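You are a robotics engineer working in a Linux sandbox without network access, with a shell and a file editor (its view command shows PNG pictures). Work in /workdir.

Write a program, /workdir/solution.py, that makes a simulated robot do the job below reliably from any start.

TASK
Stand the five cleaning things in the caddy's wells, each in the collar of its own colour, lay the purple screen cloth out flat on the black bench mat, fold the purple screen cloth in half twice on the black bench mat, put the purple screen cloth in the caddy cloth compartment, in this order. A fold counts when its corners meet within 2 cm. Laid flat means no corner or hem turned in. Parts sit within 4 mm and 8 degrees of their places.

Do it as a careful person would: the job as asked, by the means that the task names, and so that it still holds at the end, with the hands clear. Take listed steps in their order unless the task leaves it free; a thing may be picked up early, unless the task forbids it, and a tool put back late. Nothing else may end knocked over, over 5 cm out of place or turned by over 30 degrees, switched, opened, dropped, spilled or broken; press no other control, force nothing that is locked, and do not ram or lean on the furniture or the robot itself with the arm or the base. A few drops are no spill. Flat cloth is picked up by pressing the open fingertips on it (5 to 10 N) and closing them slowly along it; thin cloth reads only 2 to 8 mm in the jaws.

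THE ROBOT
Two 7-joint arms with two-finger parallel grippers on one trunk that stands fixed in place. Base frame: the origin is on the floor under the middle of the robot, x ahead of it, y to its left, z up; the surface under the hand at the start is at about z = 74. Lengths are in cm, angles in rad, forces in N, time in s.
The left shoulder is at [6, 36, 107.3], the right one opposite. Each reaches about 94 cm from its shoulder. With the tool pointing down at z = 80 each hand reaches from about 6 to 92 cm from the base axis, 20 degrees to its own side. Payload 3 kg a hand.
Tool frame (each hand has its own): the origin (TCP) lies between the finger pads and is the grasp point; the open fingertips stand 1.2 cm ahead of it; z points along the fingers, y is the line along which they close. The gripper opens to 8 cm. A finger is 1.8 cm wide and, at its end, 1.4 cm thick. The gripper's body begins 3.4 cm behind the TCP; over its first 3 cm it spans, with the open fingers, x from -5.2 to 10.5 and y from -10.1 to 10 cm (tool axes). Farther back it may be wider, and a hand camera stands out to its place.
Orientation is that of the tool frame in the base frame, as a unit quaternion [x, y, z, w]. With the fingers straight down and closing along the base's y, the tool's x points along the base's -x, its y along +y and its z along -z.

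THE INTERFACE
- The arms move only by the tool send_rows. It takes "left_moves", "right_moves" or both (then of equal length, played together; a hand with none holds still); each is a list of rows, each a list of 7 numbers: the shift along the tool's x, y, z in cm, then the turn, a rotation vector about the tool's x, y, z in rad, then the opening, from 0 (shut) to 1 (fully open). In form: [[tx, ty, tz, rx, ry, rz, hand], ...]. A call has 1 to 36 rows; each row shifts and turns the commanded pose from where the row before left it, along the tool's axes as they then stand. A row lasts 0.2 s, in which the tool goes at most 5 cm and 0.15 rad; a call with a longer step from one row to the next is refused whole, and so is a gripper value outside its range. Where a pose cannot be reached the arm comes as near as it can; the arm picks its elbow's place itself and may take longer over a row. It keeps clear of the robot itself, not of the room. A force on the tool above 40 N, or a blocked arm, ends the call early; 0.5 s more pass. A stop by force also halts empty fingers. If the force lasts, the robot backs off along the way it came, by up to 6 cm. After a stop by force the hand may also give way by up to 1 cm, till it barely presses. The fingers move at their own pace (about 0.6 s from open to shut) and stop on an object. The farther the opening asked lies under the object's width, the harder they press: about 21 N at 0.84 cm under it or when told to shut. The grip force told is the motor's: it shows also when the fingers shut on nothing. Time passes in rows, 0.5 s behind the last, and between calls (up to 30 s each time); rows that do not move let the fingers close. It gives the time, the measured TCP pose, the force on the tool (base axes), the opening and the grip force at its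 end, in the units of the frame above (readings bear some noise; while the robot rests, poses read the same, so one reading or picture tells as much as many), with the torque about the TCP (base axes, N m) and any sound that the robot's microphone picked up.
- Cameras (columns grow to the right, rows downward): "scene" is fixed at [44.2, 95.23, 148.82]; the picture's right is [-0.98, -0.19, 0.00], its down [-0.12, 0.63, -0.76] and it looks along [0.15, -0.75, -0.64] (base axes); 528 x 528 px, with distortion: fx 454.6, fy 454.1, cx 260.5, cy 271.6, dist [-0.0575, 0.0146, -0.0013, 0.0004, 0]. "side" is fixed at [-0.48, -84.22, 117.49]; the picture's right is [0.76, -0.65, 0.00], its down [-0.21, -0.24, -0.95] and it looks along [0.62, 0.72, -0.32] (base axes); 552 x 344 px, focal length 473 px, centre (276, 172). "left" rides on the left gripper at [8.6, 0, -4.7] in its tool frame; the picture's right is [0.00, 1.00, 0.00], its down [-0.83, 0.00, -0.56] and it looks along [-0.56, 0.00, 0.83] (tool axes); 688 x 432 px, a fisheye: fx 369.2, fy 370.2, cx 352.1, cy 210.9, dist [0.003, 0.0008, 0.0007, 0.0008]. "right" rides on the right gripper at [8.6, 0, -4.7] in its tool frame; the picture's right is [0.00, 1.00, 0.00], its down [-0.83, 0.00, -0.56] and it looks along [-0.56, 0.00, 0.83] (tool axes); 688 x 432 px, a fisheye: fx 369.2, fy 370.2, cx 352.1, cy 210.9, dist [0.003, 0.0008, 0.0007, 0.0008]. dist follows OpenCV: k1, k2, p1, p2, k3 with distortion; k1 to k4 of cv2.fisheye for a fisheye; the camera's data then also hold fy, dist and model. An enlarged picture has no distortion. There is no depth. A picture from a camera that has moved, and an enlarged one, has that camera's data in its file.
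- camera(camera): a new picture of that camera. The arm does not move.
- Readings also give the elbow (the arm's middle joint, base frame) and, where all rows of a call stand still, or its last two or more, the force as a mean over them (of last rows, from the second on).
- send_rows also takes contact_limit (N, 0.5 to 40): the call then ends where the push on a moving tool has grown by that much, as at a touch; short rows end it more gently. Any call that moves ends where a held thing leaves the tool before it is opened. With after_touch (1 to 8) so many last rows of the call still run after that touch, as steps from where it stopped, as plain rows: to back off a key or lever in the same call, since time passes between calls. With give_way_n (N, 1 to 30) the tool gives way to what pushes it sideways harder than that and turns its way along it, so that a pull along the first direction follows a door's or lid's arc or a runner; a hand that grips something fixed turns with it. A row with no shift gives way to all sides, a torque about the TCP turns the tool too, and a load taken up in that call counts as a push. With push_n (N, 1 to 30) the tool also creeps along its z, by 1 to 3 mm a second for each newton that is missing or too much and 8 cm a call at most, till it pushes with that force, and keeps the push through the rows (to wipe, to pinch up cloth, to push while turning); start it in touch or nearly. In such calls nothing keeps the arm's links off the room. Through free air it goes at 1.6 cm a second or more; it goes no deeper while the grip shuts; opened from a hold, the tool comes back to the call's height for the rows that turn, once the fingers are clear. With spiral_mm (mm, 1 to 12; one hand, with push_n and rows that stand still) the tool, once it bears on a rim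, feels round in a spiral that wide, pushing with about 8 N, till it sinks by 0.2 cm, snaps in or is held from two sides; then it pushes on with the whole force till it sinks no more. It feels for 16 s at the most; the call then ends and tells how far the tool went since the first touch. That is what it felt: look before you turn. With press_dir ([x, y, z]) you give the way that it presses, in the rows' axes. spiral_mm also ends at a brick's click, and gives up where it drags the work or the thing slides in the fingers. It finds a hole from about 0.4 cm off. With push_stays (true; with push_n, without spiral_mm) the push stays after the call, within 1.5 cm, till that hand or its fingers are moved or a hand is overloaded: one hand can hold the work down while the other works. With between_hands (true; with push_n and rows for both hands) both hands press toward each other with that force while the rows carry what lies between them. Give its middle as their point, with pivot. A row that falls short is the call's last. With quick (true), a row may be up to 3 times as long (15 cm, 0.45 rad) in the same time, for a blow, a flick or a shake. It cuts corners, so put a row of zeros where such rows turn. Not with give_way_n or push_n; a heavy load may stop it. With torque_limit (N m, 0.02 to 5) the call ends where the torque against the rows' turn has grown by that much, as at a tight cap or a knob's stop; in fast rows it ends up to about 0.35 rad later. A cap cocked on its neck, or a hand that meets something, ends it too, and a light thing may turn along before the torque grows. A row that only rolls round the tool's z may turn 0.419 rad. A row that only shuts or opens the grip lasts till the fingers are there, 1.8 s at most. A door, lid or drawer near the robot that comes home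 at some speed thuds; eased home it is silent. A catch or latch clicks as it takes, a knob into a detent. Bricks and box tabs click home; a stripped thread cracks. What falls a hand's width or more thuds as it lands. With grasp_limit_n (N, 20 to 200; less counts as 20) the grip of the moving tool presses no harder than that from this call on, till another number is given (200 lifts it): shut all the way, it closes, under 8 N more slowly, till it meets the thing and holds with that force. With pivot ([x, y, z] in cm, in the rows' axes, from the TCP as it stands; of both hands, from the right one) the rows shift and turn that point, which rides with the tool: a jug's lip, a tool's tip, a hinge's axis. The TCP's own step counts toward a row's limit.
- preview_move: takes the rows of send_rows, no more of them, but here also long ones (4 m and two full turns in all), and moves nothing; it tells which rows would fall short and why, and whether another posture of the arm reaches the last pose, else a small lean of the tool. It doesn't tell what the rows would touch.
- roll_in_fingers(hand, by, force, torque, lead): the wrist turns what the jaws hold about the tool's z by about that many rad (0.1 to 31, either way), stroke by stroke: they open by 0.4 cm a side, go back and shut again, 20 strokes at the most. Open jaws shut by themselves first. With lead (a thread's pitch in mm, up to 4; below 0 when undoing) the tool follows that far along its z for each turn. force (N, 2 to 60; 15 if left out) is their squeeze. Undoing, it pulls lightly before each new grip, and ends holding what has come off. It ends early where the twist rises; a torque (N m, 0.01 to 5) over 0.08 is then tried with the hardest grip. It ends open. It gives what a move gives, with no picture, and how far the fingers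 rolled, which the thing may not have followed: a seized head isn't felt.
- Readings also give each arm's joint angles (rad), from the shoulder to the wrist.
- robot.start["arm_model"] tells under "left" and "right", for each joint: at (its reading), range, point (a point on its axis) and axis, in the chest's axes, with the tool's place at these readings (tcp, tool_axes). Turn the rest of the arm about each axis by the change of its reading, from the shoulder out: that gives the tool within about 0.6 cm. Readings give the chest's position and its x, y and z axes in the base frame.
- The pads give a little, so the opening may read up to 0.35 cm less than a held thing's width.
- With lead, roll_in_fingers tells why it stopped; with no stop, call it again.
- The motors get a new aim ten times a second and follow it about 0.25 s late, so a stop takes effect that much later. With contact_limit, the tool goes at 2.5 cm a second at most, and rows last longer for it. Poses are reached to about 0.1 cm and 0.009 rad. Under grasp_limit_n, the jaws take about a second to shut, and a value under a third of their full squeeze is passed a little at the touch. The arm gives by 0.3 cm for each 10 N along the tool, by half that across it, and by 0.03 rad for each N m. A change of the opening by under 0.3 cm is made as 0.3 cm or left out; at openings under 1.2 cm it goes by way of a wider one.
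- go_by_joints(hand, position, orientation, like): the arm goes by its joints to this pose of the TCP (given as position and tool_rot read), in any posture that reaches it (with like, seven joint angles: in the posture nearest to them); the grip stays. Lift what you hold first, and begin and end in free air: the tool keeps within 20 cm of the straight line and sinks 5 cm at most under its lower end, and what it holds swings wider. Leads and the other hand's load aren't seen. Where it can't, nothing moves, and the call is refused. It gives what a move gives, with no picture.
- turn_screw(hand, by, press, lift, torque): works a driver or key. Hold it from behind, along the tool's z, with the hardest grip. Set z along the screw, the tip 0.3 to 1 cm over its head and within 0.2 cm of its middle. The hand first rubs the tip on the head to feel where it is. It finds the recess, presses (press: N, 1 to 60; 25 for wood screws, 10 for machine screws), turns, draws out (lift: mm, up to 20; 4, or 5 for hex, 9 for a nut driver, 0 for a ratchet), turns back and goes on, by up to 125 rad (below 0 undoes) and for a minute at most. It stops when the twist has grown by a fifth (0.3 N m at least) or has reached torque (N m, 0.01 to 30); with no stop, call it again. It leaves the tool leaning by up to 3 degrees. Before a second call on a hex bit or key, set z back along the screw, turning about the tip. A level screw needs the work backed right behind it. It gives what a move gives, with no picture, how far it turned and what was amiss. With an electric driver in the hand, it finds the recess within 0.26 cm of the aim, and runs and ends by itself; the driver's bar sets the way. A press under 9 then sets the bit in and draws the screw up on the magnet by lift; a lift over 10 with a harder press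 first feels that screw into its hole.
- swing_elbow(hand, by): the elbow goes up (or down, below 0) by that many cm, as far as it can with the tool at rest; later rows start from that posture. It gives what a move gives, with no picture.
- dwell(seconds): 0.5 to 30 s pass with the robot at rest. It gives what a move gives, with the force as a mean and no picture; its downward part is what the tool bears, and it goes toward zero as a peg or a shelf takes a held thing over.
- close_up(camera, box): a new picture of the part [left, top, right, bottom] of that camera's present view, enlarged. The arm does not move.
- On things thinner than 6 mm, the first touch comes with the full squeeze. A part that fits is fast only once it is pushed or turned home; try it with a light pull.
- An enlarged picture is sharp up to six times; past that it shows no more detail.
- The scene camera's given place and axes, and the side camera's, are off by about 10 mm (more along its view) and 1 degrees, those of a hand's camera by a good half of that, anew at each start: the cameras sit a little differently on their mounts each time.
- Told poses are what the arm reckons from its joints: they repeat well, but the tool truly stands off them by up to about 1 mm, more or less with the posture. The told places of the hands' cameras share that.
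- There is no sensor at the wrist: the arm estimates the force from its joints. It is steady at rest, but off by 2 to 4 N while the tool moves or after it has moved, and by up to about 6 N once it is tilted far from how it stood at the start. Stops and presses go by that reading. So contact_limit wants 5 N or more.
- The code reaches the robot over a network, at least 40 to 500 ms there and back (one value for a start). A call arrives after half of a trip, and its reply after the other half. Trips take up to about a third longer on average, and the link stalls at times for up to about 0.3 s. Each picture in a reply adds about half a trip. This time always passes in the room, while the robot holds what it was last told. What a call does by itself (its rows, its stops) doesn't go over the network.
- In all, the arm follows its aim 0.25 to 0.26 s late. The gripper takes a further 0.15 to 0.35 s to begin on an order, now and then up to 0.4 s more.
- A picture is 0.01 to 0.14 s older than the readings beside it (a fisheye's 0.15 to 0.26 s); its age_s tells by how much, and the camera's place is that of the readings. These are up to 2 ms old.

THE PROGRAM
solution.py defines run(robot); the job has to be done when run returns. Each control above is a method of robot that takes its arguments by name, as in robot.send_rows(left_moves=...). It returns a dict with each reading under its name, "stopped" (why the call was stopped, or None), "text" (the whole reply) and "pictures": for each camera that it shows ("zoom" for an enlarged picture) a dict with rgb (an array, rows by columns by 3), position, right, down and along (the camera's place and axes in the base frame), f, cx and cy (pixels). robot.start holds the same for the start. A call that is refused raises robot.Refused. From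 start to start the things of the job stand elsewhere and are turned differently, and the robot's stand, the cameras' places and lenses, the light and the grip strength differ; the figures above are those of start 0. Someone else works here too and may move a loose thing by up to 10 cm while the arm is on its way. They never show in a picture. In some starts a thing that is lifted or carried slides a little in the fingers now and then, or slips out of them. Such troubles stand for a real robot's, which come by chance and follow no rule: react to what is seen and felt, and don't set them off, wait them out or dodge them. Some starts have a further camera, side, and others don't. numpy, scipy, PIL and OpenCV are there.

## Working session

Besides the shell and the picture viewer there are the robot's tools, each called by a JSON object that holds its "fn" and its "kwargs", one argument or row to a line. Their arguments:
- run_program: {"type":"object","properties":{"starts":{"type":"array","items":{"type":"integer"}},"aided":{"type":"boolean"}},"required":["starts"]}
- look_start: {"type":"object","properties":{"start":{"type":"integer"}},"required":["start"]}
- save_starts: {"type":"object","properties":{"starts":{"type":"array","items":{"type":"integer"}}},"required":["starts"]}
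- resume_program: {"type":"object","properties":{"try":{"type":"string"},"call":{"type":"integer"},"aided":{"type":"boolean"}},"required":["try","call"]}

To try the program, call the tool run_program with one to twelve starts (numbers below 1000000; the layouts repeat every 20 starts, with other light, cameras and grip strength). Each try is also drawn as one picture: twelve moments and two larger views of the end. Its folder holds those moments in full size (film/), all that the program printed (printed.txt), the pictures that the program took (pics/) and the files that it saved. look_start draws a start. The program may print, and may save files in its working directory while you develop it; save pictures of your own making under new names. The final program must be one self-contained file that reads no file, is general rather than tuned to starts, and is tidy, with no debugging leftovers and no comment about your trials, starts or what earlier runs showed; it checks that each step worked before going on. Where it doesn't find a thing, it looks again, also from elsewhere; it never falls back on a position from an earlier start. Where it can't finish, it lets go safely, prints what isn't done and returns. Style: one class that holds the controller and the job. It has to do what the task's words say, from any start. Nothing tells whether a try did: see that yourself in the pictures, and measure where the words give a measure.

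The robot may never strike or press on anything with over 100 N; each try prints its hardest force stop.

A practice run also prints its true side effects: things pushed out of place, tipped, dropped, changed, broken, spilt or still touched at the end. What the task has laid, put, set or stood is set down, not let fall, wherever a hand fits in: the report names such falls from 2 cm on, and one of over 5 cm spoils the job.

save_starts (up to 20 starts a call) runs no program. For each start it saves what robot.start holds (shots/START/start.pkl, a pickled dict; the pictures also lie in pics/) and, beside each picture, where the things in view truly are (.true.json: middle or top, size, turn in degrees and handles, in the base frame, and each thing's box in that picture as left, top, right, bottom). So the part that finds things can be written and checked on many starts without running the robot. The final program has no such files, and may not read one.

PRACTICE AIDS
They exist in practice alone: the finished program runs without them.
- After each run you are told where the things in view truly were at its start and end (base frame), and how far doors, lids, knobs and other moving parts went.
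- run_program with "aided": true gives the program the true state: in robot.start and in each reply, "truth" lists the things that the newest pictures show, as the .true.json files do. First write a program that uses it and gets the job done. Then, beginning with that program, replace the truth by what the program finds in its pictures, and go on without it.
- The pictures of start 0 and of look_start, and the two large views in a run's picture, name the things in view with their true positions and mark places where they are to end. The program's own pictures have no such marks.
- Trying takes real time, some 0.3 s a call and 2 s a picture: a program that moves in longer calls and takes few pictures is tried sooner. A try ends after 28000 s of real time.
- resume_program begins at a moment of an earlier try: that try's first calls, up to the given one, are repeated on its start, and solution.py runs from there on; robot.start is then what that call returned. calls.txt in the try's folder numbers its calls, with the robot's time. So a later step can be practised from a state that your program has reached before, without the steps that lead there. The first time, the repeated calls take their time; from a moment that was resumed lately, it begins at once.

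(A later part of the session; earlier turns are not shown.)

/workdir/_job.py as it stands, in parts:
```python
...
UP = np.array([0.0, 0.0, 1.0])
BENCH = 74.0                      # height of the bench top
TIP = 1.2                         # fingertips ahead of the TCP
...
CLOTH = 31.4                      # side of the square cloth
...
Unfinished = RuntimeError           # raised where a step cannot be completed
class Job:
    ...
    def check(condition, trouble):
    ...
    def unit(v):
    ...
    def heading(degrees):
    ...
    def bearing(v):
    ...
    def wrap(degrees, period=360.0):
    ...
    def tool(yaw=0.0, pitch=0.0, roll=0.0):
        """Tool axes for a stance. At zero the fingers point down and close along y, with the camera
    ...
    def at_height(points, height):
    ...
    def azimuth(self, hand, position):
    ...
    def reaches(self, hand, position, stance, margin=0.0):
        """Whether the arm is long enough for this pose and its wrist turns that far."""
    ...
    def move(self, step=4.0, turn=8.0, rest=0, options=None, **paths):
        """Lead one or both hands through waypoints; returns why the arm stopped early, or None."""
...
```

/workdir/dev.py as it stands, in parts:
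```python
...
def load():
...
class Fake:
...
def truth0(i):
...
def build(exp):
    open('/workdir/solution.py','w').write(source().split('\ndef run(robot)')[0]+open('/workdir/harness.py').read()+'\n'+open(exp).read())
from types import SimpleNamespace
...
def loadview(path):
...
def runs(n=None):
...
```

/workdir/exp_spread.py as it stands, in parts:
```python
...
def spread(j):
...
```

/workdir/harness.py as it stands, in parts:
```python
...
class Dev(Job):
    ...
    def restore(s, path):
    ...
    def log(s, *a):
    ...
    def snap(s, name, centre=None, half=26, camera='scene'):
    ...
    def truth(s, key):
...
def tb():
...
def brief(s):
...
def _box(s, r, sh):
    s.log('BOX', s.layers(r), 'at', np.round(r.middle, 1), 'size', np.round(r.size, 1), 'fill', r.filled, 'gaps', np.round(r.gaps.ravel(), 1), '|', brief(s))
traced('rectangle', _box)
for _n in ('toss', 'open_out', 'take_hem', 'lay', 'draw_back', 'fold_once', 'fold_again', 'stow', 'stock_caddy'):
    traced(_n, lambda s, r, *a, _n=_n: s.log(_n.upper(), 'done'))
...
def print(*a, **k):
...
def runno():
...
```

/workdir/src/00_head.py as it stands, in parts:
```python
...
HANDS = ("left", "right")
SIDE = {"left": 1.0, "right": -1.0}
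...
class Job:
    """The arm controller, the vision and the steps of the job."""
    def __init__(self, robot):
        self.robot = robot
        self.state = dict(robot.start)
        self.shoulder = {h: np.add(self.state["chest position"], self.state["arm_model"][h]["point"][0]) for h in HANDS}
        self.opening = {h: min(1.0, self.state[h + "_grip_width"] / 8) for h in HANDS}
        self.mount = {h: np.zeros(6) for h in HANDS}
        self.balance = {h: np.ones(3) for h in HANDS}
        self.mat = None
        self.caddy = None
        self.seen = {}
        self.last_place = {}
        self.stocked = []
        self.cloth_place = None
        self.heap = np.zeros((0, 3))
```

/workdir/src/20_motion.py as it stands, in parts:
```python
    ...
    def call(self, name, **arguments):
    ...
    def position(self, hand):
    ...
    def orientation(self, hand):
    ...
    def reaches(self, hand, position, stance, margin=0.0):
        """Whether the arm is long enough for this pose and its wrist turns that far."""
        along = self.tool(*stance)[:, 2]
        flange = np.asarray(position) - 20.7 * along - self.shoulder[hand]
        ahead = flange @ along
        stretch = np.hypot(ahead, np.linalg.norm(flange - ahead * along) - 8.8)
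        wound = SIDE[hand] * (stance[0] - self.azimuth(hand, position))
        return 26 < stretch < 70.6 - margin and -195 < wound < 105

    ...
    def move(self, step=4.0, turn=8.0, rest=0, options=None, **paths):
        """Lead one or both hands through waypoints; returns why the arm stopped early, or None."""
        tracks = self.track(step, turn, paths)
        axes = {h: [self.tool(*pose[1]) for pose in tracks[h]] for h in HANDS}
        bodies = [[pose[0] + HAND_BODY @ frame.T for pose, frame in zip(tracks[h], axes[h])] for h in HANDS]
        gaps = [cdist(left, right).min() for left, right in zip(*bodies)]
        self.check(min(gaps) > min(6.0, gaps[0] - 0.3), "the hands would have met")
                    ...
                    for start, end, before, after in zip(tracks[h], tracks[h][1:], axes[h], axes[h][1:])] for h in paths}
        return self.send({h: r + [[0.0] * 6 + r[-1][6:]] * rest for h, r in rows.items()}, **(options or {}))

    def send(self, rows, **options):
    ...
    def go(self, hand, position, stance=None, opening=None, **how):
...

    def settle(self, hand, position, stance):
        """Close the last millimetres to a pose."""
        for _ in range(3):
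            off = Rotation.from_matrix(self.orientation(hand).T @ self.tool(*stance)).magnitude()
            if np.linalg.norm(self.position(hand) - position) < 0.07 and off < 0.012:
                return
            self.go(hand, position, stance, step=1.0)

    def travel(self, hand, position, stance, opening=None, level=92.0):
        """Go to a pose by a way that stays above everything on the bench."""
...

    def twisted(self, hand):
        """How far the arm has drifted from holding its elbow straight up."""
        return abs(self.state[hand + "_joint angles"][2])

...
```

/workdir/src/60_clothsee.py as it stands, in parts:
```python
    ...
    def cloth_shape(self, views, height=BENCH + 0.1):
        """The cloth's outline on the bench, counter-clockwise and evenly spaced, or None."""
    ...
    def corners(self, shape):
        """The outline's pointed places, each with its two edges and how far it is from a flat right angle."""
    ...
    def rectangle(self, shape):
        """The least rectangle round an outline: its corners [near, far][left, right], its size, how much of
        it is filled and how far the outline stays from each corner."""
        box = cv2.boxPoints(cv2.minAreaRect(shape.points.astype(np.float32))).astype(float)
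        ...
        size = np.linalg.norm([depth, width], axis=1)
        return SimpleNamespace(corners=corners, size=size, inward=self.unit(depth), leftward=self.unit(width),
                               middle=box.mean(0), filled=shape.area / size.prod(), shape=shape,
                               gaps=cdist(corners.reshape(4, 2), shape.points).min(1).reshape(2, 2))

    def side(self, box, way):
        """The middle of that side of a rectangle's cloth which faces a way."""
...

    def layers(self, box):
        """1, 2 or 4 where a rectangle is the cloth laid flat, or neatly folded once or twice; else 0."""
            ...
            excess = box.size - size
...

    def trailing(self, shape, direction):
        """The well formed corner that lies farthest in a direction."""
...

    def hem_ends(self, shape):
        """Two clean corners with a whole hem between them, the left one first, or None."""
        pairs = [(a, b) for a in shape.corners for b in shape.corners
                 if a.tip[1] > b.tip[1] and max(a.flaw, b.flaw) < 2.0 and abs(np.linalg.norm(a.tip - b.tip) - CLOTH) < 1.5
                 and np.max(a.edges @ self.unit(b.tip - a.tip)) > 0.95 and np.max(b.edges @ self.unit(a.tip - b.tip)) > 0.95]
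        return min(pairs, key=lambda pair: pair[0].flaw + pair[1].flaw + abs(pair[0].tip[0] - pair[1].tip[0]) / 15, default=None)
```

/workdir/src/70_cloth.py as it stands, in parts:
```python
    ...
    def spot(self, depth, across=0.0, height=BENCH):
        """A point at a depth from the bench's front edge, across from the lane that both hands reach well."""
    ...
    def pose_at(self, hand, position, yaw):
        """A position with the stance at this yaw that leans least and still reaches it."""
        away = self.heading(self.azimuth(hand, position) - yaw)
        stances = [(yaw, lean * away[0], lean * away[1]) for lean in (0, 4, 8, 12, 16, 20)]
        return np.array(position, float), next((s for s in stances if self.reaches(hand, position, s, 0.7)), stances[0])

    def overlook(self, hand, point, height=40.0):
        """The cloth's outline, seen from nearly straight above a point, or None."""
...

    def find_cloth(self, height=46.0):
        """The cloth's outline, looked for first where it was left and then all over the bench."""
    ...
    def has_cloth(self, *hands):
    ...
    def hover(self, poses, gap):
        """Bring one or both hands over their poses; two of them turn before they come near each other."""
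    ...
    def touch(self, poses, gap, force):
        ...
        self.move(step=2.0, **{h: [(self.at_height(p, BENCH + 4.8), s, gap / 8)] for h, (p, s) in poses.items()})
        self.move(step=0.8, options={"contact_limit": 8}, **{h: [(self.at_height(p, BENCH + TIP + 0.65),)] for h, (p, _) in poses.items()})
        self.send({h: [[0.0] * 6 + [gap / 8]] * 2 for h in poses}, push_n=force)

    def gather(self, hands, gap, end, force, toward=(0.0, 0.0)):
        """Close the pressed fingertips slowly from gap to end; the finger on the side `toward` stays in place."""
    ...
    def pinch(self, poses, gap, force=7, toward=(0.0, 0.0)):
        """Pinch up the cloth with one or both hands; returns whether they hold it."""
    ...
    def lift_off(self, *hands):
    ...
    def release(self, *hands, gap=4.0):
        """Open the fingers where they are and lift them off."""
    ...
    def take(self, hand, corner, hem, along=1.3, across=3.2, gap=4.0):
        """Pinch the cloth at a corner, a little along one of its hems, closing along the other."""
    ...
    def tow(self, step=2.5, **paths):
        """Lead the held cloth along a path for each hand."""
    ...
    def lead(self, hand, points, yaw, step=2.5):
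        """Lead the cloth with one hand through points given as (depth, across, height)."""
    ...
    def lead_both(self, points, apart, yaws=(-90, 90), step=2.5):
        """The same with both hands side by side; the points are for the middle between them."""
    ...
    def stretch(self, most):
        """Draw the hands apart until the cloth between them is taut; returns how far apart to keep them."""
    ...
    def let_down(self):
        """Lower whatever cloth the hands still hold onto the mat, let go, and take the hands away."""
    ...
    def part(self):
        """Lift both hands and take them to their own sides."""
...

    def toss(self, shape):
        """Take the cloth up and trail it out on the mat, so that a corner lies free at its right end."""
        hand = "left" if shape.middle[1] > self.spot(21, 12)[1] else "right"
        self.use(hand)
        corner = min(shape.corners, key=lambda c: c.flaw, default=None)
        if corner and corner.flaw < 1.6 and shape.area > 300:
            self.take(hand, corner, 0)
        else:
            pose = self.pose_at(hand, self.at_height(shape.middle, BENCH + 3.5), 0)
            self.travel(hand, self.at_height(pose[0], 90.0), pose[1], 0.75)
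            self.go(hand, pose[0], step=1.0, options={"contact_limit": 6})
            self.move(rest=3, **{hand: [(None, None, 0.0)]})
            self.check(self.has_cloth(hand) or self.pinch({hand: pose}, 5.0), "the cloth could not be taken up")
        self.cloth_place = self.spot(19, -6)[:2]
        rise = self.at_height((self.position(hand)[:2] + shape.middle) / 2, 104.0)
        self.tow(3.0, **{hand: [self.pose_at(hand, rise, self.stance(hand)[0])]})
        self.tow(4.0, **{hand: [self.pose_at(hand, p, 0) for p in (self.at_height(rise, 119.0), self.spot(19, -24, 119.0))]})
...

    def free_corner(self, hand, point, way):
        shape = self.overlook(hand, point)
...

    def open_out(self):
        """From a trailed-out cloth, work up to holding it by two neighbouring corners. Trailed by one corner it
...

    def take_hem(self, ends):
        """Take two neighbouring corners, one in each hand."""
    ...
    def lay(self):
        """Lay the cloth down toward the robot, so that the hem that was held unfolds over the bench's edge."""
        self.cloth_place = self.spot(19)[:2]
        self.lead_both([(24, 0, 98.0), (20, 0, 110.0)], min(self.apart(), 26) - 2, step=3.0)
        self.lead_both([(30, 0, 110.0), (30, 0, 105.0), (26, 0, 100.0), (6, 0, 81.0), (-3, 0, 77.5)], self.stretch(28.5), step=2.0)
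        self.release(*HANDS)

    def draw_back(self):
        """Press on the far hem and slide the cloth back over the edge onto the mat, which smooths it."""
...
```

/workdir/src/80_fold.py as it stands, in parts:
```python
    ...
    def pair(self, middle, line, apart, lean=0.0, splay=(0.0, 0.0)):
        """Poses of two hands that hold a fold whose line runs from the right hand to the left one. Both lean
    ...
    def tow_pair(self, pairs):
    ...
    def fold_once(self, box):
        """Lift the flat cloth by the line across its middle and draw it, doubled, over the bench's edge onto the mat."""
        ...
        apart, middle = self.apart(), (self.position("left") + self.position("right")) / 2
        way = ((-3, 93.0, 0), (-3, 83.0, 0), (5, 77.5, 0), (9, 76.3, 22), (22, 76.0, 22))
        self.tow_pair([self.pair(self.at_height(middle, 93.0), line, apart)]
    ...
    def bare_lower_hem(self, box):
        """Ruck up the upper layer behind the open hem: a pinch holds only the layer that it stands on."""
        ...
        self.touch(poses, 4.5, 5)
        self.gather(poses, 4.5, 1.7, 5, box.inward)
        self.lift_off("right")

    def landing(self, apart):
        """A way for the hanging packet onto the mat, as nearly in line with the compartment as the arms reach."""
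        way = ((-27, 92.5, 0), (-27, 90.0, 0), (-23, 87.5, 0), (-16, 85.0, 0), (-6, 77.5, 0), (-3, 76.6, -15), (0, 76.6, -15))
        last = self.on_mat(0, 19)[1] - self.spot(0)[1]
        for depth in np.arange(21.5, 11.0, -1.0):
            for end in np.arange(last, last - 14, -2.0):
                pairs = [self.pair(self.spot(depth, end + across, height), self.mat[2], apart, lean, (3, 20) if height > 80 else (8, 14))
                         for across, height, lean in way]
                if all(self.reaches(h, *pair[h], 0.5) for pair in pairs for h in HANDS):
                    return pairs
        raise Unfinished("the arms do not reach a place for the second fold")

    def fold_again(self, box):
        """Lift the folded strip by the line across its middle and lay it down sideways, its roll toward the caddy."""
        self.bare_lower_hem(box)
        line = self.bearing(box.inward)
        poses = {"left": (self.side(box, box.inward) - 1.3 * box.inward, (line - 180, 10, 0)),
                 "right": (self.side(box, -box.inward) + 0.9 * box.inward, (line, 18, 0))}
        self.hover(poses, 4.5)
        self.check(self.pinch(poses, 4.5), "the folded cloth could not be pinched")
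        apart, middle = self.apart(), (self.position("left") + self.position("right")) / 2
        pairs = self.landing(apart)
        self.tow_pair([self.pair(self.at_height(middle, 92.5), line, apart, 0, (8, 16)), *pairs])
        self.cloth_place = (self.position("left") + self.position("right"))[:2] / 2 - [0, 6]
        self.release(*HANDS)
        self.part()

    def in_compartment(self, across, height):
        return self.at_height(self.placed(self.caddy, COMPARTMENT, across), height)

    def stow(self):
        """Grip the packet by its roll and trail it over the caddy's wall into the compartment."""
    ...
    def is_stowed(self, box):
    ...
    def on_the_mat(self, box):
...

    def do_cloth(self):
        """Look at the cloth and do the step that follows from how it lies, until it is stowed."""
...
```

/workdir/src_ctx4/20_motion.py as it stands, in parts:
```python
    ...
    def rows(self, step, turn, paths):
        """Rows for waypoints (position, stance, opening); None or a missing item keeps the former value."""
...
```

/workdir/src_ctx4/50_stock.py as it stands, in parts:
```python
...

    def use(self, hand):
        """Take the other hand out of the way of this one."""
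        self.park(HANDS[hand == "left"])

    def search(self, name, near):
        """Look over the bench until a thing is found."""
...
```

{"fn": "resume_program", "kwargs": {
  "try": "040_start3",
  "call": 700,
  "aided": true
}}

```text
start 3: the program ran to its end; ended at 1827 s after 29 calls; force stops 0; side effects: none; picture: runs/042_start3/film.png
truly, at the start (base frame, cm): blue screen spray middle [52.3, -22.3, 79.5], turned 48.0 degrees; red screen brush middle [54.4, 56.0, 78.5], turned -82.0 degrees; green polish jar middle [53.0, 45.2, 76.9], turned -123.0 degrees; yellow swab tube middle [55.7, -29.6, 78.0], turned 136.0 degrees; orange dust blower middle [80.6, -28.7, 79.2], turned 29.0 degrees; purple screen cloth middle [70.9, -33.5, 75.9], its own corners [[67.1, -23.6, 76.6], [70.9, -31.4, 74.1], [77.2, -35.2, 74.1], [69.5, -25.7, 77.5]], 21% lying open; black bench mat top [71.4, 11.0, 74.0], turned -90.0 degrees; caddy cloth compartment top [67.6, 53.5, 74.5], turned 90.0 degrees; screen care caddy middle [70.2, 53.5, 75.5], turned -90.0 degrees
truly, at the end (base frame, cm): blue screen spray middle [80.1, 60.9, 80.0], turned 48.0 degrees; red screen brush middle [80.3, 57.0, 79.0], turned -82.0 degrees; green polish jar middle [80.3, 53.2, 77.4], turned -155.0 degrees; yellow swab tube middle [80.1, 49.1, 78.5], turned 61.0 degrees; orange dust blower middle [80.2, 45.6, 79.7], turned 28.0 degrees; purple screen cloth middle [67.2, 3.1, 74.1], its own corners [[82.7, 19.5, 74.1], [82.2, -10.2, 75.9], [51.9, -13.2, 74.4], [51.1, 18.0, 75.0]], 100% lying open; black bench mat top [71.4, 11.0, 74.0], turned -90.0 degrees; caddy cloth compartment top [67.6, 53.5, 74.5], turned 90.0 degrees; screen care caddy middle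 [70.2, 53.5, 75.5], turned -90.0 degrees
```

```bash
cd /workdir; cat runs/042*/log.txt | cut -c1-200; python3 sv.py 42 c0a,c1a,c2a,c3a,c0b,c3b 0.7
```

```text
[3 t1784] BOX 0 at [67.3, 3.0] size [32.7, 32.0] fill 0.96 gaps [0.8, 0.6, 0.6, 1.9] | open 1.0 top 75.5 d [29.4, 29.9, 31.2, 31.6, 41.3, 44.9] z 75.5
[3 t1784]    cloth before [[82.7, 19.5, 74.1], [81.6, -9.8, 75.5], [51.9, -13.2, 74.4], [51.1, 18.0, 75.0]] 1.0 75.5
[7 t1788]    cloth c0 [[82.7, 19.5, 74.1], [81.6, -9.8, 75.5], [51.9, -13.2, 74.4], [51.1, 18.0, 75.0]] 1.0 75.5
[10 t1796] NOTE ['right hand out of reach, approached as far as the arm can: row 6 (row 6: the arm is stretched; short by 0.5 cm and 0.0 rad)']
[10 t1796]    cloth swept [[82.7, 19.5, 74.1], [82.6, -10.6, 75.5], [51.9, -13.2, 74.4], [51.1, 18.0, 75.0]] 1.0 75.5
[14 t1800]    cloth c1 [[82.7, 19.5, 74.1], [82.0, -10.1, 75.9], [51.9, -13.2, 74.4], [51.1, 18.0, 75.0]] 1.0 75.9
[17 t1808] NOTE ['right hand out of reach, approached as far as the arm can: row 6 (row 6: the arm is stretched; short by 0.6 cm and 0.0 rad)']
[17 t1808]    cloth swept [[82.7, 19.5, 74.1], [82.8, -10.8, 75.4], [51.9, -13.2, 74.4], [51.1, 18.0, 75.0]] 1.0 75.4
[21 t1812]    cloth c2 [[82.7, 19.5, 74.1], [82.2, -10.2, 75.9], [51.9, -13.2, 74.4], [51.1, 18.0, 75.0]] 1.0 75.9
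[22 t1815] NOTE ['right hand out of reach, approached as far as the arm can: row 4 (row 4: the arm is stretched; short by 1.0 cm and 0.052 rad)']
[23 t1816] NOTE ['right hand out of reach, approached as far as the arm can: row 2 (row 2: the arm is stretched; short by 0.8 cm and 0.0 rad)']
[25 t1821]    cloth pressed [[82.7, 19.5, 74.1], [82.2, -10.2, 75.9], [51.9, -13.2, 74.4], [51.1, 18.0, 75.0]] 1.0 75.9
[29 t1825]    cloth c3 [[82.7, 19.5, 74.1], [82.2, -10.2, 75.9], [51.9, -13.2, 74.4], [51.1, 18.0, 75.0]] 1.0 75.9
```

View /workdir/v/a.png

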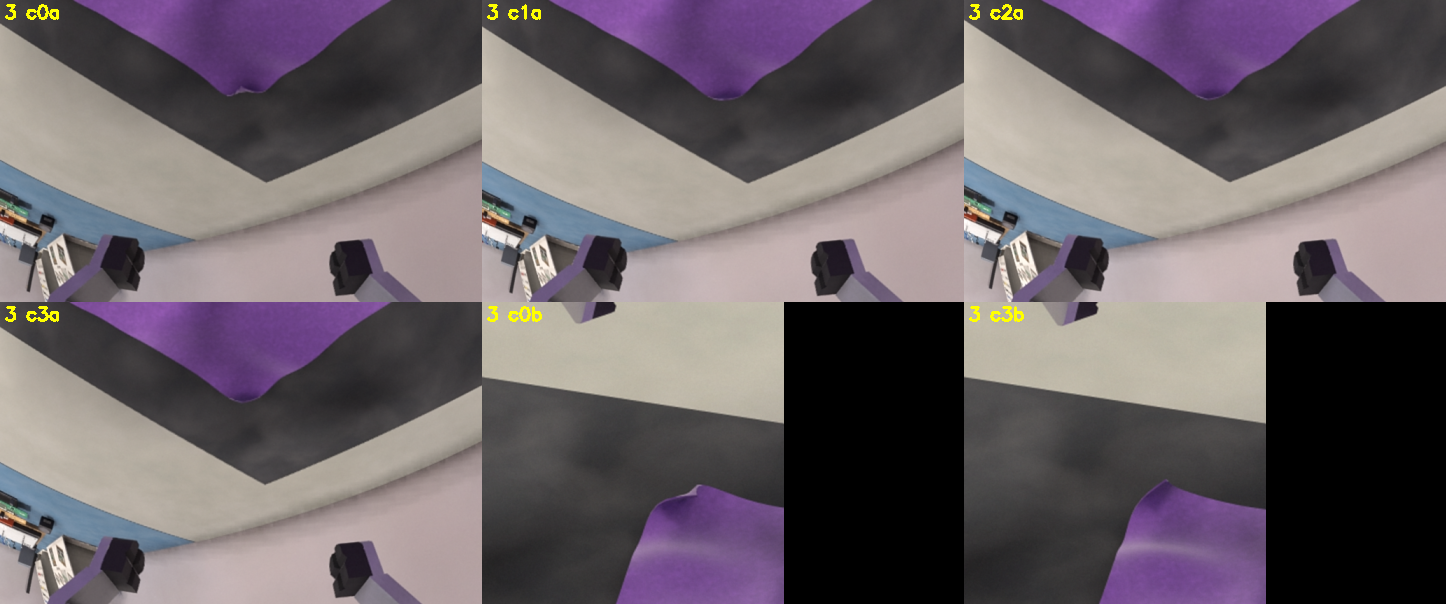

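```bash
cd /workdir
python3 - <<'EOF'
import glob,os,time,pickle
for n in ('011','040'):
    for d in sorted(glob.glob(f'/workdir/runs/{n}_*')):
        fs=sorted(glob.glob(d+'/*.pkl'),key=os.path.getmtime)
        t=[os.path.getmtime(f) for f in fs]
        k=min(len(fs)-1,45)
        st=lambda f: pickle.load(open(f,'rb'))['state']['time']
        print(d[-12:],time.strftime('%H:%M',time.gmtime(t[0])),time.strftime('%H:%M',time.gmtime(t[-1])),'sim',st(fs[-1]),'real',round(t[-1]-t[0]),'| first part sim',st(fs[k]),'real',round(t[k]-t[0]))
EOF
nproc; ps aux --sort=-%cpu | head -5 | cut -c1-150
```

```text
s/011_start1 14:29 14:35 sim 247.6 real 360 | first part sim 247.6 real 360
s/011_start2 14:28 14:34 sim 248.3 real 378 | first part sim 248.3 real 378
/011_start20 14:28 14:34 sim 270.8 real 398 | first part sim 270.8 real 398
/011_start26 14:28 14:36 sim 324.3 real 460 | first part sim 324.3 real 460
s/011_start4 14:28 14:34 sim 257.8 real 384 | first part sim 257.8 real 384
s/011_start5 14:28 14:34 sim 248.8 real 372 | first part sim 248.8 real 372
s/011_start7 14:29 14:35 sim 280.5 real 397 | first part sim 280.5 real 397
s/011_start8 14:28 14:34 sim 249.4 real 386 | first part sim 249.4 real 386
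s/040_start1 17:07 18:05 sim 2259.3 real 3444 | first part sim 394.9 real 503
s/040_start3 17:07 18:23 sim 2728.4 real 4566 | first part sim 432.1 real 459
s/040_start7 17:07 17:26 sim 795.2 real 1122 | first part sim 468.2 real 580
s/040_start9 17:07 18:46 sim 2864.0 real 5946 | first part sim 279.6 real 288
2
USER       PID %CPU %MEM    VSZ   RSS TTY      STAT START   TIME COMMAND
root         1  0.3  0.3  65620 13376 ?        S<Ll 13:41   1:19 /process_api --firecracker-init --addr 0.0.0.0:2024 --max-ws-buffer-size 32768 --bloc
root      1950  0.3  0.0      0     0 ?        I    14:15   1:06 [kdamond.0]
root      4698  0.0  0.0      0     0 ?        I    16:45   0:03 [kworker/0:0-cgroup_pidlist_destroy]
```

```bash
cd /workdir && rm -rf src_ctx5 && cp -r src src_ctx5 && python3 - <<'EOF'
import re
def sub(f, a, b, n=1):
    s=open(f).read(); assert s.count(a)>=1, (f,a); open(f,'w').write(s.replace(a,b) if n==0 else s.replace(a,b,n))
m='src/20_motion.py'
sub(m,'return 26 < stretch','return 23.3 < stretch')
sub(m,'''        return self.send({h: r + [[0.0] * 6 + r[-1][6:]] * rest for h, r in rows.items()}, **(options or {}))
''','''        stopped = self.send({h: r + [[0.0] * 6 + r[-1][6:]] * rest for h, r in rows.items()}, **(options or {}))
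        for hand in [] if stopped or options else paths:
            self.raise_elbow(hand)
        return stopped
''')
sub(m,'''    def settle(self, hand, position, stance):
        """Close the last millimetres to a pose."""
        for _ in range(3):
            off = Rotation.from_matrix(self.orientation(hand).T @ self.tool(*stance)).magnitude()
            if np.linalg.norm(self.position(hand) - position) < 0.07 and off < 0.012:
                return
            self.go(hand, position, stance, step=1.0)
''','''    def arrived(self, hand, position, stance, within):
        off = Rotation.from_matrix(self.orientation(hand).T @ self.tool(*stance)).magnitude()
        return np.linalg.norm(self.position(hand) - position) < within and off < 0.005 + within / 10

    def settle(self, hand, position, stance):
        """Close the last millimetres to a pose; returns whether the arm got there."""
        for _ in range(3):
            if not self.arrived(hand, position, stance, 0.07):
                self.go(hand, position, stance, step=1.0)
        return self.arrived(hand, position, stance, 0.2)
''')
s=open(m).read(); s=s[:s.index('    def twisted')]
s+='''    def repose(self, name, **arguments):
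        """Ask for a change of posture, which the robot may refuse; returns whether it was made."""
        try:
            return not self.call(name, **arguments)["stopped"]
        except self.robot.Refused:
            return False

    def raise_elbow(self, hand):
        """Swing the elbow back up where it has drifted aside."""
        drift = abs(self.state[hand + "_joint angles"][2])
        if drift > max(0.5, self.drift[hand] + 0.25) and self.position(hand)[2] > 77.0:
            self.repose("swing_elbow", hand=hand, by=10.0)
            self.drift[hand] = abs(self.state[hand + "_joint angles"][2])
        self.drift[hand] = min(self.drift[hand], drift)

    def twist(self, hand):
        """How far the upper arm or the forearm is rolled out of the arm's plain posture."""
        angles = np.abs(self.state[hand + "_joint angles"])
        return max(angles[2], 0.7 * angles[4])

    def park(self, hand, opening=1.0):
        """Take a hand up and aside, and give its arm the plain posture."""
        place = np.array([max(self.mat[0] - 22, 42), SIDE[hand] * 40, 104.0])
        if np.linalg.norm(self.position(hand) - place) > 2:
            self.travel(hand, place, (0, 0), opening)
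        if self.twist(hand) > 0.35:
            self.repose("go_by_joints", hand=hand, position=place.tolist(), orientation=[0.0, 1.0, 0.0, 0.0],
                        like=[0.0, -0.35, 0.0, 2.5, 0.0, 1.0, 0.0])

    def use(self, hand):
        """Get an empty hand ready for work, with the other one out of its way."""
        self.park(HANDS[hand == "left"])
        if self.twist(hand) > 1.1:
            self.park(hand)
'''
open(m,'w').write(s)
sub('src/50_stock.py','''    def use(self, hand):
        """Take the other hand out of the way of this one."""
        self.park(HANDS[hand == "left"])

''','')
sub('src/00_head.py','''        self.mount = {h''','''        self.drift = {h: 0.0 for h in HANDS}
        self.mount = {h''')
c='src/60_clothsee.py'
sub(c,'''        return SimpleNamespace(corners=corners, size=size, inward=self.unit(depth), leftward=self.unit(width),
                               middle=box.mean(0), filled=shape.area / size.prod(), shape=shape,
                               gaps=cdist(corners.reshape(4, 2), shape.points).min(1).reshape(2, 2))
''','''        tips = []
        for corner in corners.reshape(4, 2):
            ways = self.unit([depth, width])
            ways *= np.sign(ways @ (box.mean(0) - corner))[:, None]
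            local = (shape.points - corner) @ ways.T
            hems = [local[(np.abs(local[:, 1 - k] - 5.5) < 2) & (local[:, k] < size[k] / 2), k] for k in (0, 1)]
            tips.append(corner + [np.median(hem) if len(hem) else 0.0 for hem in hems] @ ways)
        return SimpleNamespace(tips=np.array(tips), size=size, inward=self.unit(depth), leftward=self.unit(width),
                               middle=box.mean(0), filled=shape.area / size.prod(), shape=shape,
                               gaps=cdist(tips, shape.points).min(1))
''')
sub(c,'''its corners [near, far][left, right], its size, how much of
        it is filled and how far the outline stays from each corner."""''','''its size and how much of it is filled; also the four
        points where the cloth's hems would meet, and how far the outline stays from each of them."""''')
EOF
python3 - <<'EOF'
from dev import *
import re
J=load()
T=[truth0(i) for i in range(20)]
print([ (i,np.round(np.array(t['purple screen cloth']['centre'])[:2]-np.array(t['black bench mat'].get('centre',t['black bench mat'].get('top')))[:2]).tolist()) for i,t in enumerate(T) if 'purple screen cloth' in t and 'black bench mat' in t])
for d in runs(40):
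    fs={int(re.match(r'v(\d+)',os.path.basename(f)).group(1)):f for f in glob.glob(d+'/v[0-9]*.pkl')}
    for l in open(d+'/log.txt'):
        if re.search(r'BOX [01].*open (0.9[5-9]|1.0)|BOX [24]|BOX 0.*open 0.2[67]',l):
            c0=int(l[1:].split()[0]); v=loadview(fs[max(c for c in fs if c<=c0)]); j=J.Job(Fake(0)); j.mount,j.mat,j.balance=v.mount,v.mat,v.balance
            b=j.rectangle(j.cloth_shape([v])); C=np.array([t for t in v.state['truth'] if 'purple' in t['name']][0]['own_corners'])
            D=np.linalg.norm(b.tips[:,None]-C[:,:2],axis=2); k=D.argmin(1)
            print(d[-1],c0,np.round(b.size,1),round(b.filled,2),'gaps',np.round(b.gaps,1),*(('true',np.round(D.min(1),1),np.round(C[k,2]-74,1)) if b.size.min()>25 else ()))
EOF
```

```text
[(0, [-2.0, -37.0]), (1, [-6.0, -46.0]), (2, [-6.0, -37.0]), (3, [-0.0, -44.0]), (4, [0.0, -44.0]), (5, [-3.0, -40.0]), (6, [-2.0, -46.0]), (7, [-6.0, -46.0]), (8, [-1.0, -37.0]), (9, [-2.0, -37.0]), (10, [-3.0, -45.0]), (11, [-5.0, -41.0]), (12, [-6.0, -38.0]), (13, [2.0, -43.0]), (14, [-3.0, -42.0]), (15, [-5.0, -41.0]), (16, [-5.0, -45.0]), (17, [-5.0, -41.0]), (18, [-2.0, -42.0]), (19, [-1.0, -44.0])]
1 282 [32.9 31.9] 0.95 gaps [0.5 0.4 0.1 0.6] true [0.5 0.4 0.  0.6] [0.1 0.1 0.6 0.2]
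1 324 [32.5 32. ] 0.97 gaps [0.4 0.3 0.1 0.6] true [0.1 0.3 0.3 0.6] [0.1 0.1 0.6 0.2]
1 338 [16.5 32.2] 0.95 gaps [0.3 0.4 0.1 0.2]
1 361 [17.1 16.6] 0.93 gaps [0.7 0.3 0.6 0.5]
1 368 [17.2 16.9] 0.92 gaps [0.4 0.3 0.8 0.6]
1 372 [17.2 16.7] 0.92 gaps [0.7 0.3 0.6 0.5]
1 538 [32.9 31.7] 0.96 gaps [0.6 0.3 0.1 0.9] true [0.5 0.4 0.1 1.8] [0.1 0.1 0.5 1.1]
1 571 [32.6 32.1] 0.97 gaps [0.3 0.3 0.1 0.8] true [0.2 0.4 0.1 1.6] [0.1 0.2 0.5 1.1]
1 585 [16.5 32.4] 0.96 gaps [0.3 0.4 0.  0.5]
1 715 [32.6 32.2] 0.96 gaps [0.5 0.4 0.4 0.8] true [0.3 0.4 0.3 1.7] [0.6 0.1 0.1 0.1]
1 748 [32.6 31.9] 0.97 gaps [0.3 0.4 0.2 0.8] true [0.2 0.5 0.1 1.8] [0.8 0.1 0.1 0.1]
3 242 [32.4 31.9] 0.97 gaps [0.6 0.6 0.3 0.3] true [0.6 0.7 0.3 0.3] [0.1 0.1 0.2 0.1]
3 256 [16.4 32.1] 0.96 gaps [0.6 0.6 0.4 0.3]
3 568 [32.6 31.8] 0.96 gaps [0.3 0.9 0.5 0.1] true [0.4 0.9 0.4 0.2] [0.1 0.1 0.1 0.1]
3 582 [16.5 32.3] 0.95 gaps [0.4 0.3 0.6 0.1]
3 667 [32.3 32.2] 0.95 gaps [0.2 0.5 0.4 1.2] true [0.4 0.5 0.3 3.1] [0.9 0.4 0.1 1.4]
3 700 [32.6 32. ] 0.96 gaps [0.3 0.3 0.2 1.2] true [0.4 0.4 0.2 3.1] [1.  0.4 0.1 1.5]
3 733 [32.6 32. ] 0.97 gaps [0.3 0.3 0.4 1.4] true [0.4 0.3 0.2 3.1] [1.  0.4 0.1 1.4]
3 800 [32.8 32.1] 0.96 gaps [0.1 1.  0.3 0.1] true [0.2 1.1 0.1 0.7] [0.1 0.1 0.1 1.1]
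3 833 [32.9 32. ] 0.96 gaps [0.3 0.6 0.4 0.1] true [0.2 0.5 0.2 0.5] [0.1 0.1 0.1 1. ]
3 847 [16.4 32.2] 0.96 gaps [0.4 0.5 0.5 0. ]
3 870 [17.1 17.1] 0.92 gaps [0.8 0.6 0.8 0.3]
7 285 [32.5 32.1] 0.96 gaps [0.3 0.8 0.1 0.3] true [0.1 0.9 0.2 0.7] [0.1 0.1 0.7 0.7]
7 299 [16.2 32.3] 0.97 gaps [0.4 0.8 0.1 0.3]
7 321 [16.8 16.5] 0.94 gaps [0.3 0.6 0.6 0.7]
7 329 [16.7 16.5] 0.94 gaps [0.4 0.6 0.6 0.6]
7 340 [16.7 16.6] 0.95 gaps [0.4 0.6 0.2 0.4]
9 631 [13.9 29.8] 0.64 gaps [1.4 1.3 0.1 2.8]
9 1161 [32.6 31.8] 0.95 gaps [1.2 1.1 0.2 0.3] true [2.2 1.2 0.2 0.2] [2.1 0.1 0.1 0.2]
```

```bash
cd /workdir && python3 - <<'EOF'
def sub(f, a, b):
    s=open(f).read(); assert s.count(a)==1, (f,a,s.count(a)); open(f,'w').write(s.replace(a,b))
def cut(f, a, b, new):
    s=open(f).read(); i=s.index(a); k=s.index(b,i) if b else len(s); open(f,'w').write(s[:i]+new+s[k:])
c='src/60_clothsee.py'
cut(c,'    def layers(','    def trailing','''    def layers(self, box, gap=1.1):
        """1, 2 or 4 where a rectangle is the cloth laid flat, or neatly folded once or twice; else 0."""
        for count, size, under, over, filled in ((1, (CLOTH, CLOTH), 0.5, 2.4, 0.93),
                                                 (2, (CLOTH / 2, CLOTH), 0.5, 1.5, 0.93),
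                                                 (4, (CLOTH / 2, CLOTH / 2), 0.5, 1.8, 0.9)):
            excess = box.size - size
            if -under < excess.min() and excess.max() < over and box.filled > filled and box.gaps.max() < gap:
                return count
        return 0

''')
sub(c,'''and max(a.flaw, b.flaw) < 2.0 and abs(np.linalg.norm(a.tip - b.tip) - CLOTH) < 1.5
''','''and max(a.flaw, b.flaw) < 2.0 and abs(np.linalg.norm(a.tip - b.tip) - CLOTH) < 1.5
                 and self.can_pinch("left", a.tip) and self.can_pinch("right", b.tip)
''')
c='src/70_cloth.py'
sub(c,'for lean in (0, 4, 8, 12, 16, 20)]','for lean in (0, 4, -4, 8, -8, 12, -12, 16, 20)]')
sub(c,'''    def overlook(self''','''    def can_pinch(self, hand, point):
        return self.reaches(hand, self.at_height(point, BENCH + TIP), (self.azimuth(hand, point), 0), 0.5)

    def overlook(self''')
sub(c,'''        self.move(step=0.8, options''','''        self.check(all(self.arrived(h, self.at_height(p, BENCH + 4.8), s, 0.6) for h, (p, s) in poses.items()),
                   "a hand did not reach the cloth")
        self.move(step=0.8, options''')
cut(c,'    def toss(','    def free_corner','''    def toss(self, shape):
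        """Take the cloth up by its middle and trail it out on the mat, so that a corner lies free at its right end."""
        hand = "right" if self.can_pinch("right", shape.middle) else "left"
        self.use(hand)
        pose = self.pose_at(hand, self.at_height(shape.middle, BENCH + 3.5), 0)
        self.travel(hand, self.at_height(pose[0], 90.0), pose[1], 0.75)
        self.go(hand, pose[0], step=1.0, options={"contact_limit": 6})
        self.move(rest=3, **{hand: [(None, None, 0.0)]})
        self.check(self.has_cloth(hand) or self.pinch({hand: pose}, 5.0), "the cloth could not be taken up")
        self.cloth_place = self.spot(19, -6)[:2]
        start = -34 if hand == "right" else -10
        self.tow(3.5, **{hand: [self.pose_at(hand, self.at_height(pose[0], 112.0), 0)]})
        self.lead(hand, [(19, start, 112.0), (19, start, 104.0), (19, 5, 80.0), (19, 11, 78.0)], 0, 3.0)
        self.release(hand)

''')
cut(c,'    def open_out(','    def take_hem','''    def hold_across(self, shape):
        """Get two opposite corners into the hands. Trailed by one corner, the cloth shows the other at its end."""
        corner = min((c for c in shape.corners if c.flaw < 1.6 and self.can_pinch("right", c.tip)),
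                     key=lambda c: c.flaw, default=None)
        if corner is None or shape.area < 280:
            self.toss(shape)
            self.use("right")
            corner = self.free_corner("right", self.spot(21, -10), -90)
        self.cloth_place = self.spot(17, -16)[:2]
        for _ in range(3):
            self.use("right")
            self.take("right", corner, 0)
            across = self.position("right")[1] - self.spot(0)[1]
            self.lead("right", [(19, across / 2, 100.0), (17, 5, 120.0), (17, 5, 117.0), (17, -3, 114.0), (17, -10, 108.0),
                                (17, -33, 82.0), (17, -39, 77.5)], 45, 3.0)
            corner = self.free_corner("left", self.spot(17, -6), 90)
            if np.linalg.norm(corner.tip - self.position("right")[:2]) > 36.3:
                return self.take("left", corner, 1, 1.5, 6.0)
            self.release("right")
        raise Unfinished("the cloth was not held by a corner")

    def hold_along(self):
        """Trail the cloth by its diagonal, which shows a third corner, and move the left hand to that one."""
        yaws = (self.stance("left")[0] + self.wrap(-45 - self.stance("left")[0], 180), 45)
        near = max(4.0, 40.0 - self.spot(0)[0])
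        self.cloth_place = self.spot(near + 18)[:2]
        self.lead_both([(17, -8, 96.0), (near + 4, -2, 103.0)], min(self.apart(), 36.0) - 4, yaws, 3.0)
        apart = self.stretch(40.0)
        self.check(apart > 33.0, "the cloth was not held by opposite corners")
        self.lead_both([(near + depth, -2, height) for depth, height in ((0, 102.0), (0, 98.5), (6, 95.5), (11, 91.5), (23, 80.0), (28, 78.0))],
                       apart, yaws)
        self.release("left")
        corner = self.free_corner("left", self.spot(near + 14), 195)
        hem = self.position("right")[:2] - corner.tip
        self.check(25 < np.linalg.norm(hem) < 32, "no neighbouring corner lay free")
        self.take("left", corner, int(np.argmax(corner.edges @ hem)))

''')
cut(c,'        self.lead_both([(24, 0, 98.0)','        self.release(*HANDS)\n\n    def draw_back','''        self.lead_both([(22, 0, 98.0), (20, 0, 109.0)], min(self.apart(), 26) - 2, step=3.0)
        apart = self.stretch(28.5)
        self.check(apart > 24.5, "the cloth was not held by the ends of a hem")
        self.lead_both([(34, 0, 109.0), (34, 0, 105.5), (27, 0, 102.0), (21, 0, 97.5), (5, 0, 81.0), (-3, 0, 77.5)], apart, step=2.0)
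''')
open(c,'a').write('''
    def smooth(self, box):
        """Brush the corners that are curled in outward with a shut fingertip."""
        for tip in box.tips[box.gaps > 0.75]:
            hand, out = "left" if tip[1] > box.middle[1] else "right", self.unit(tip - box.middle)
            yaw = self.wrap(self.bearing(out) + SIDE[hand] * 20, 180) - SIDE[hand] * 20
            end, stance = self.pose_at(hand, self.at_height(tip, BENCH + TIP + 0.4), yaw)
            start = end - 7.0 * self.at_height(out, 0.0)
            self.use(hand)
            self.travel(hand, start + 3 * UP, stance, 0.0)
            self.move(step=0.4, rest=2, options={"contact_limit": 8}, **{hand: [(start,), (end,)]})
            self.lift_off(hand)
''')
f='src/80_fold.py'
sub(f,'way = ((-3, 93.0, 0), (-3, 83.0, 0), (5, 77.5, 0), (9, 76.3, 22), (22, 76.0, 22))','way = ((-3, 93.0, 10), (-3, 83.0, 12), (5, 77.5, 12), (9, 76.3, 22), (22, 76.0, 22))')
cut(f,'    def landing(','    def in_compartment','''    def landing(self, apart):
        """A grazing way for the hanging packet onto the mat, slanting toward the caddy, that both arms reach."""
        way = ((-27, 92.5, 0), (-27, 90.0, 0), (-23, 87.5, 0), (-16, 85.0, 0), (-6, 77.5, 0), (-3, 76.6, self.LEAN), (0, 76.6, self.LEAN))
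        course = self.at_height(self.heading(self.mat[2] + 60), 0.0)
        for depth in (22.0, 21.0, 20.0):
            for across in (8.0, 6.0, 4.0, 2.0, 0.0):
                pairs = [self.pair(self.spot(depth, across, height) + back * course, self.mat[2] + 150, apart, lean,
                                   (20, 3) if height > 80 else (15, 7)) for back, height, lean in way]
                if all(self.reaches(h, *pair[h], 0.5) for pair in pairs for h in HANDS):
                    return pairs
        raise Unfinished("the arms do not reach a place for the second fold")

    LEAN = 15
    RUCK = 2.8

    def fold_again(self, box):
        """Lift the folded strip by the line across its middle and lay it down with its roll toward the caddy."""
        self.bare_lower_hem(box)
        line = self.bearing(box.inward) + 180
        poses = {"left": (self.side(box, -box.inward) + 0.9 * box.inward, (line - 180, 18, 0)),
                 "right": (self.side(box, box.inward) - 1.3 * box.inward, (line, 10, 0))}
        self.hover(poses, 4.5)
        self.check(self.pinch(poses, 4.5), "the folded cloth could not be pinched")
        apart, middle = self.apart(), (self.position("left") + self.position("right")) / 2
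        self.tow_pair([self.pair(self.at_height(middle, 92.5), line, apart, 0, (16, 8)), *self.landing(apart)])
        self.cloth_place = (self.position("left") + self.position("right"))[:2] / 2 - [3, 6]
        self.release(*HANDS)
        self.part()

''')
sub(f,'self.gather(poses, 4.5, 1.7, 5, box.inward)','self.gather(poses, 4.5, 4.5 - self.RUCK, 5, box.inward)')
cut(f,'    def do_cloth(',None,'''    def spread(self, shape, again):
        """Lay the cloth out; where it already lies nearly open, again allows to take it by a hem that shows."""
        ends = self.hem_ends(shape) if again and shape.area > 650 else None
        if ends:
            self.take_hem(ends)
        else:
            self.hold_across(shape)
            self.hold_along()
        self.lay()
        self.draw_back()

    def do_cloth(self):
        """Look at the cloth and do the step that follows from how it lies, until it is stowed."""
        reached, laid, smoothed = 0, 0, 0
        for _ in range(30):
            try:
                box = self.rectangle(self.find_cloth(46.0 if reached == 0 else 34.0))
                layers = self.layers(box) if self.on_the_mat(box) else 0
                if reached == 4 and self.is_stowed(box):
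                    return
                if self.layers(box, 3.0) == 1 and box.gaps.max() > (0.75, 1.1, np.inf)[smoothed]:
                    smoothed += 1
                    self.smooth(box)
                elif layers == 1:
                    reached = 1
                    self.fold_once(box)
                elif layers == 2 and reached >= 1:
                    reached = 2
                    self.fold_again(box)
                elif layers == 4 and reached >= 2:
                    reached = 4
                    self.stow()
                else:
                    reached, laid, smoothed = 0, laid + 1, 0
                    self.spread(box.shape, laid % 3 != 0)
            except Unfinished as trouble:
                print(f"once more: {trouble}")
                self.let_down()
        raise Unfinished("the cloth could not be folded and stowed")
''')
sub('harness.py',"('toss', 'open_out', 'take_hem'","('toss', 'hold_across', 'hold_along', 'smooth', 'take_hem'")
sub('harness.py',"np.round(r.gaps.ravel(), 1), '|', brief(s))","np.round(r.gaps.ravel(), 1), '|', brief(s))\n    if r.size.max() < 19 and s.truth('purple'): s.log('   rel', np.round((np.array(s.truth('purple')['own_corners'])[:, :2] - r.tips[1]) @ np.array([r.inward, r.leftward]).T, 1))")
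EOF
cat > exp2.py <<'EOF'
def rollgrab(j, box, go=10, lean=-15, gap=5.0, inset=0.1):
    poses = {"left": (j.side(box, box.leftward) + inset * box.leftward, (j.bearing(box.inward), 0, 0))}
    j.use('left'); j.hover(poses, gap)
    j.check(j.pinch(poses, gap, 5, -box.leftward), "no grip")
    p = j.position('left')[:2]
    j.tow(1.2, left=[(j.at_height(p + box.leftward, 78.5),), (j.at_height(p + [0, go], 76.6), (0, 0, lean))])
    j.release('left', gap=2.4); return p + [0, go - 7]
def run(robot):
    j = Dev(robot); j.restore('015_start2/a6'); n = runno() - 43
    j.LEAN = (15, 0, -12)[n]
    try:
        j.cloth_place = j.spot(15)[:2]
        j.fold_again(j.rectangle(j.find_cloth(34)))
        box = j.rectangle(j.find_cloth(34)); j.snap('f', j.at_height(box.middle, 75), 14)
        j.cloth_place = rollgrab(j, box)
        box = j.rectangle(j.find_cloth(34))
        j.stow(); box = j.rectangle(j.find_cloth(34))
    except Exception: j.log(tb())
EOF
python3 dev.py exp2.py
```

```text
(no output)
```

{"fn": "resume_program", "kwargs": {
  "try": "033_start2",
  "call": 94,
  "aided": true
}}

```text
start 2: the program ran to its end; ended at 300 s after 47 calls; force stops 0; side effects: none; picture: runs/043_start2/film.png
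truly, at the start (base frame, cm): blue screen spray middle [50.7, -37.6, 79.5], turned -101.0 degrees; red screen brush middle [47.1, 37.7, 78.5], turned -71.0 degrees; green polish jar middle [51.1, 57.5, 76.9], turned -166.0 degrees; yellow swab tube middle [52.6, -44.4, 78.0], turned 46.0 degrees; orange dust blower middle [86.7, -31.6, 79.2], turned -87.0 degrees; purple screen cloth middle [60.8, -35.6, 76.1], its own corners [[55.7, -24.7, 75.7], [60.4, -33.3, 74.1], [66.3, -41.8, 74.1], [66.5, -28.1, 74.2]], 23% lying open; black bench mat top [66.4, 1.0, 74.0], turned -90.0 degrees; caddy cloth compartment top [62.6, 43.5, 74.5], turned 90.0 degrees; screen care caddy middle [65.2, 43.5, 75.5], turned -90.0 degrees
truly, at the end (base frame, cm): blue screen spray middle [50.7, -37.6, 79.5], turned -101.0 degrees; red screen brush middle [47.1, 37.7, 78.5], turned -71.0 degrees; green polish jar middle [51.1, 57.5, 76.9], turned -166.0 degrees; yellow swab tube middle [52.6, -44.4, 78.0], turned 46.0 degrees; orange dust blower middle [86.7, -31.6, 79.2], turned -87.0 degrees; purple screen cloth middle [55.1, 22.8, 74.4], its own corners [[48.4, 14.1, 74.2], [48.9, 13.9, 74.2], [47.1, 18.1, 74.1], [48.6, 14.7, 74.1]], 25% lying open; black bench mat top [66.4, 1.0, 74.0], turned -90.0 degrees; caddy cloth compartment top [62.6, 43.5, 74.5], turned 90.0 degrees; screen care caddy middle [65.2, 43.5, 75.5], turned -90.0 degrees
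```

```bash
cd /workdir; cat runs/043*/log.txt | cut -c1-220
```

```text
[2 t216] BOX 2 at [56.4, 0.3] size [16.4, 32.2] fill 0.96 gaps [0.4, 0.5, 0.1, 0.3] | open 0.52 top 74.7 d [0.2, 0.4, 31.2, 31.4, 31.4, 31.6] z 74.2
[19 t255] NOTE ['left hand out of reach, approached as far as the arm can: row 11 (row 11: the arm would meet the other arm; short by 1.0 cm and 0.0 rad)']
[20 t259] NOTE ['right hand out of reach, approached as far as the arm can: row 14 (row 14: the arm is stretched; short by 0.4 cm and 0.035 rad)']
[25 t266] FOLD_AGAIN done
[29 t275] BOX 0 at [55.6, 14.6] size [16.8, 18.2] fill 0.84 gaps [0.6, 0.7, 1.2, 0.3] | open 0.26 top 78.7 d [0.4, 1.2, 1.3, 4.5, 5.6, 5.7] z 74.1
[29 t275]    rel [[0.1, 0.8], [0.5, 0.7], [-0.5, 6.3], [0.4, 1.9]]
[43 t295] BOX 0 at [55.4, 22.5] size [17.1, 17.3] fill 0.87 gaps [0.3, 1.0, 0.9, 0.3] | open 0.25 top 77.4 d [0.5, 0.6, 0.9, 3.7, 4.2, 4.6] z 74.2
[43 t295]    rel [[0.8, 0.6], [1.3, 0.3], [-0.3, 4.6], [1.0, 1.1]]
[47 t300] BOX 0 at [55.6, 22.6] size [16.9, 17.3] fill 0.88 gaps [0.3, 1.0, 0.8, 0.4] | open 0.25 top 77.4 d [0.5, 0.6, 0.9, 3.7, 4.2, 4.6] z 74.2
[47 t300]    rel [[0.8, 0.4], [1.3, 0.2], [-0.3, 4.5], [1.0, 1.0]]
[47 t300] TROUBLE the packet no longer lay as it was left
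[47 t300] File "solution.py", line 1459, in _check | Job.check(condition, trouble) | File "solution.py", line 85, in check | raise Unfinished(trouble) | RuntimeError: the packet no longer lay as it was left | 
```

```bash
cd /workdir && python3 - <<'EOF'
from PIL import Image
im=Image.open('runs/043_start2/film.png'); print(im.size); im.crop((0,0,1280,600)).save('v/b.png')
EOF
python3 sv.py 43 v029,f 0.8; sed -n 112,122p runs/043_start2/calls.txt
```

```text
(1280, 1000)
112 251.6 s send_rows
113 254.8 s send_rows
114 259.0 s send_rows
115 261.1 s send_rows
116 262.6 s send_rows
117 263.5 s swing_elbow
118 264.3 s send_rows
119 266.1 s send_rows
120 271.5 s send_rows
121 273.0 s go_by_joints
122 275.0 s send_rows
```

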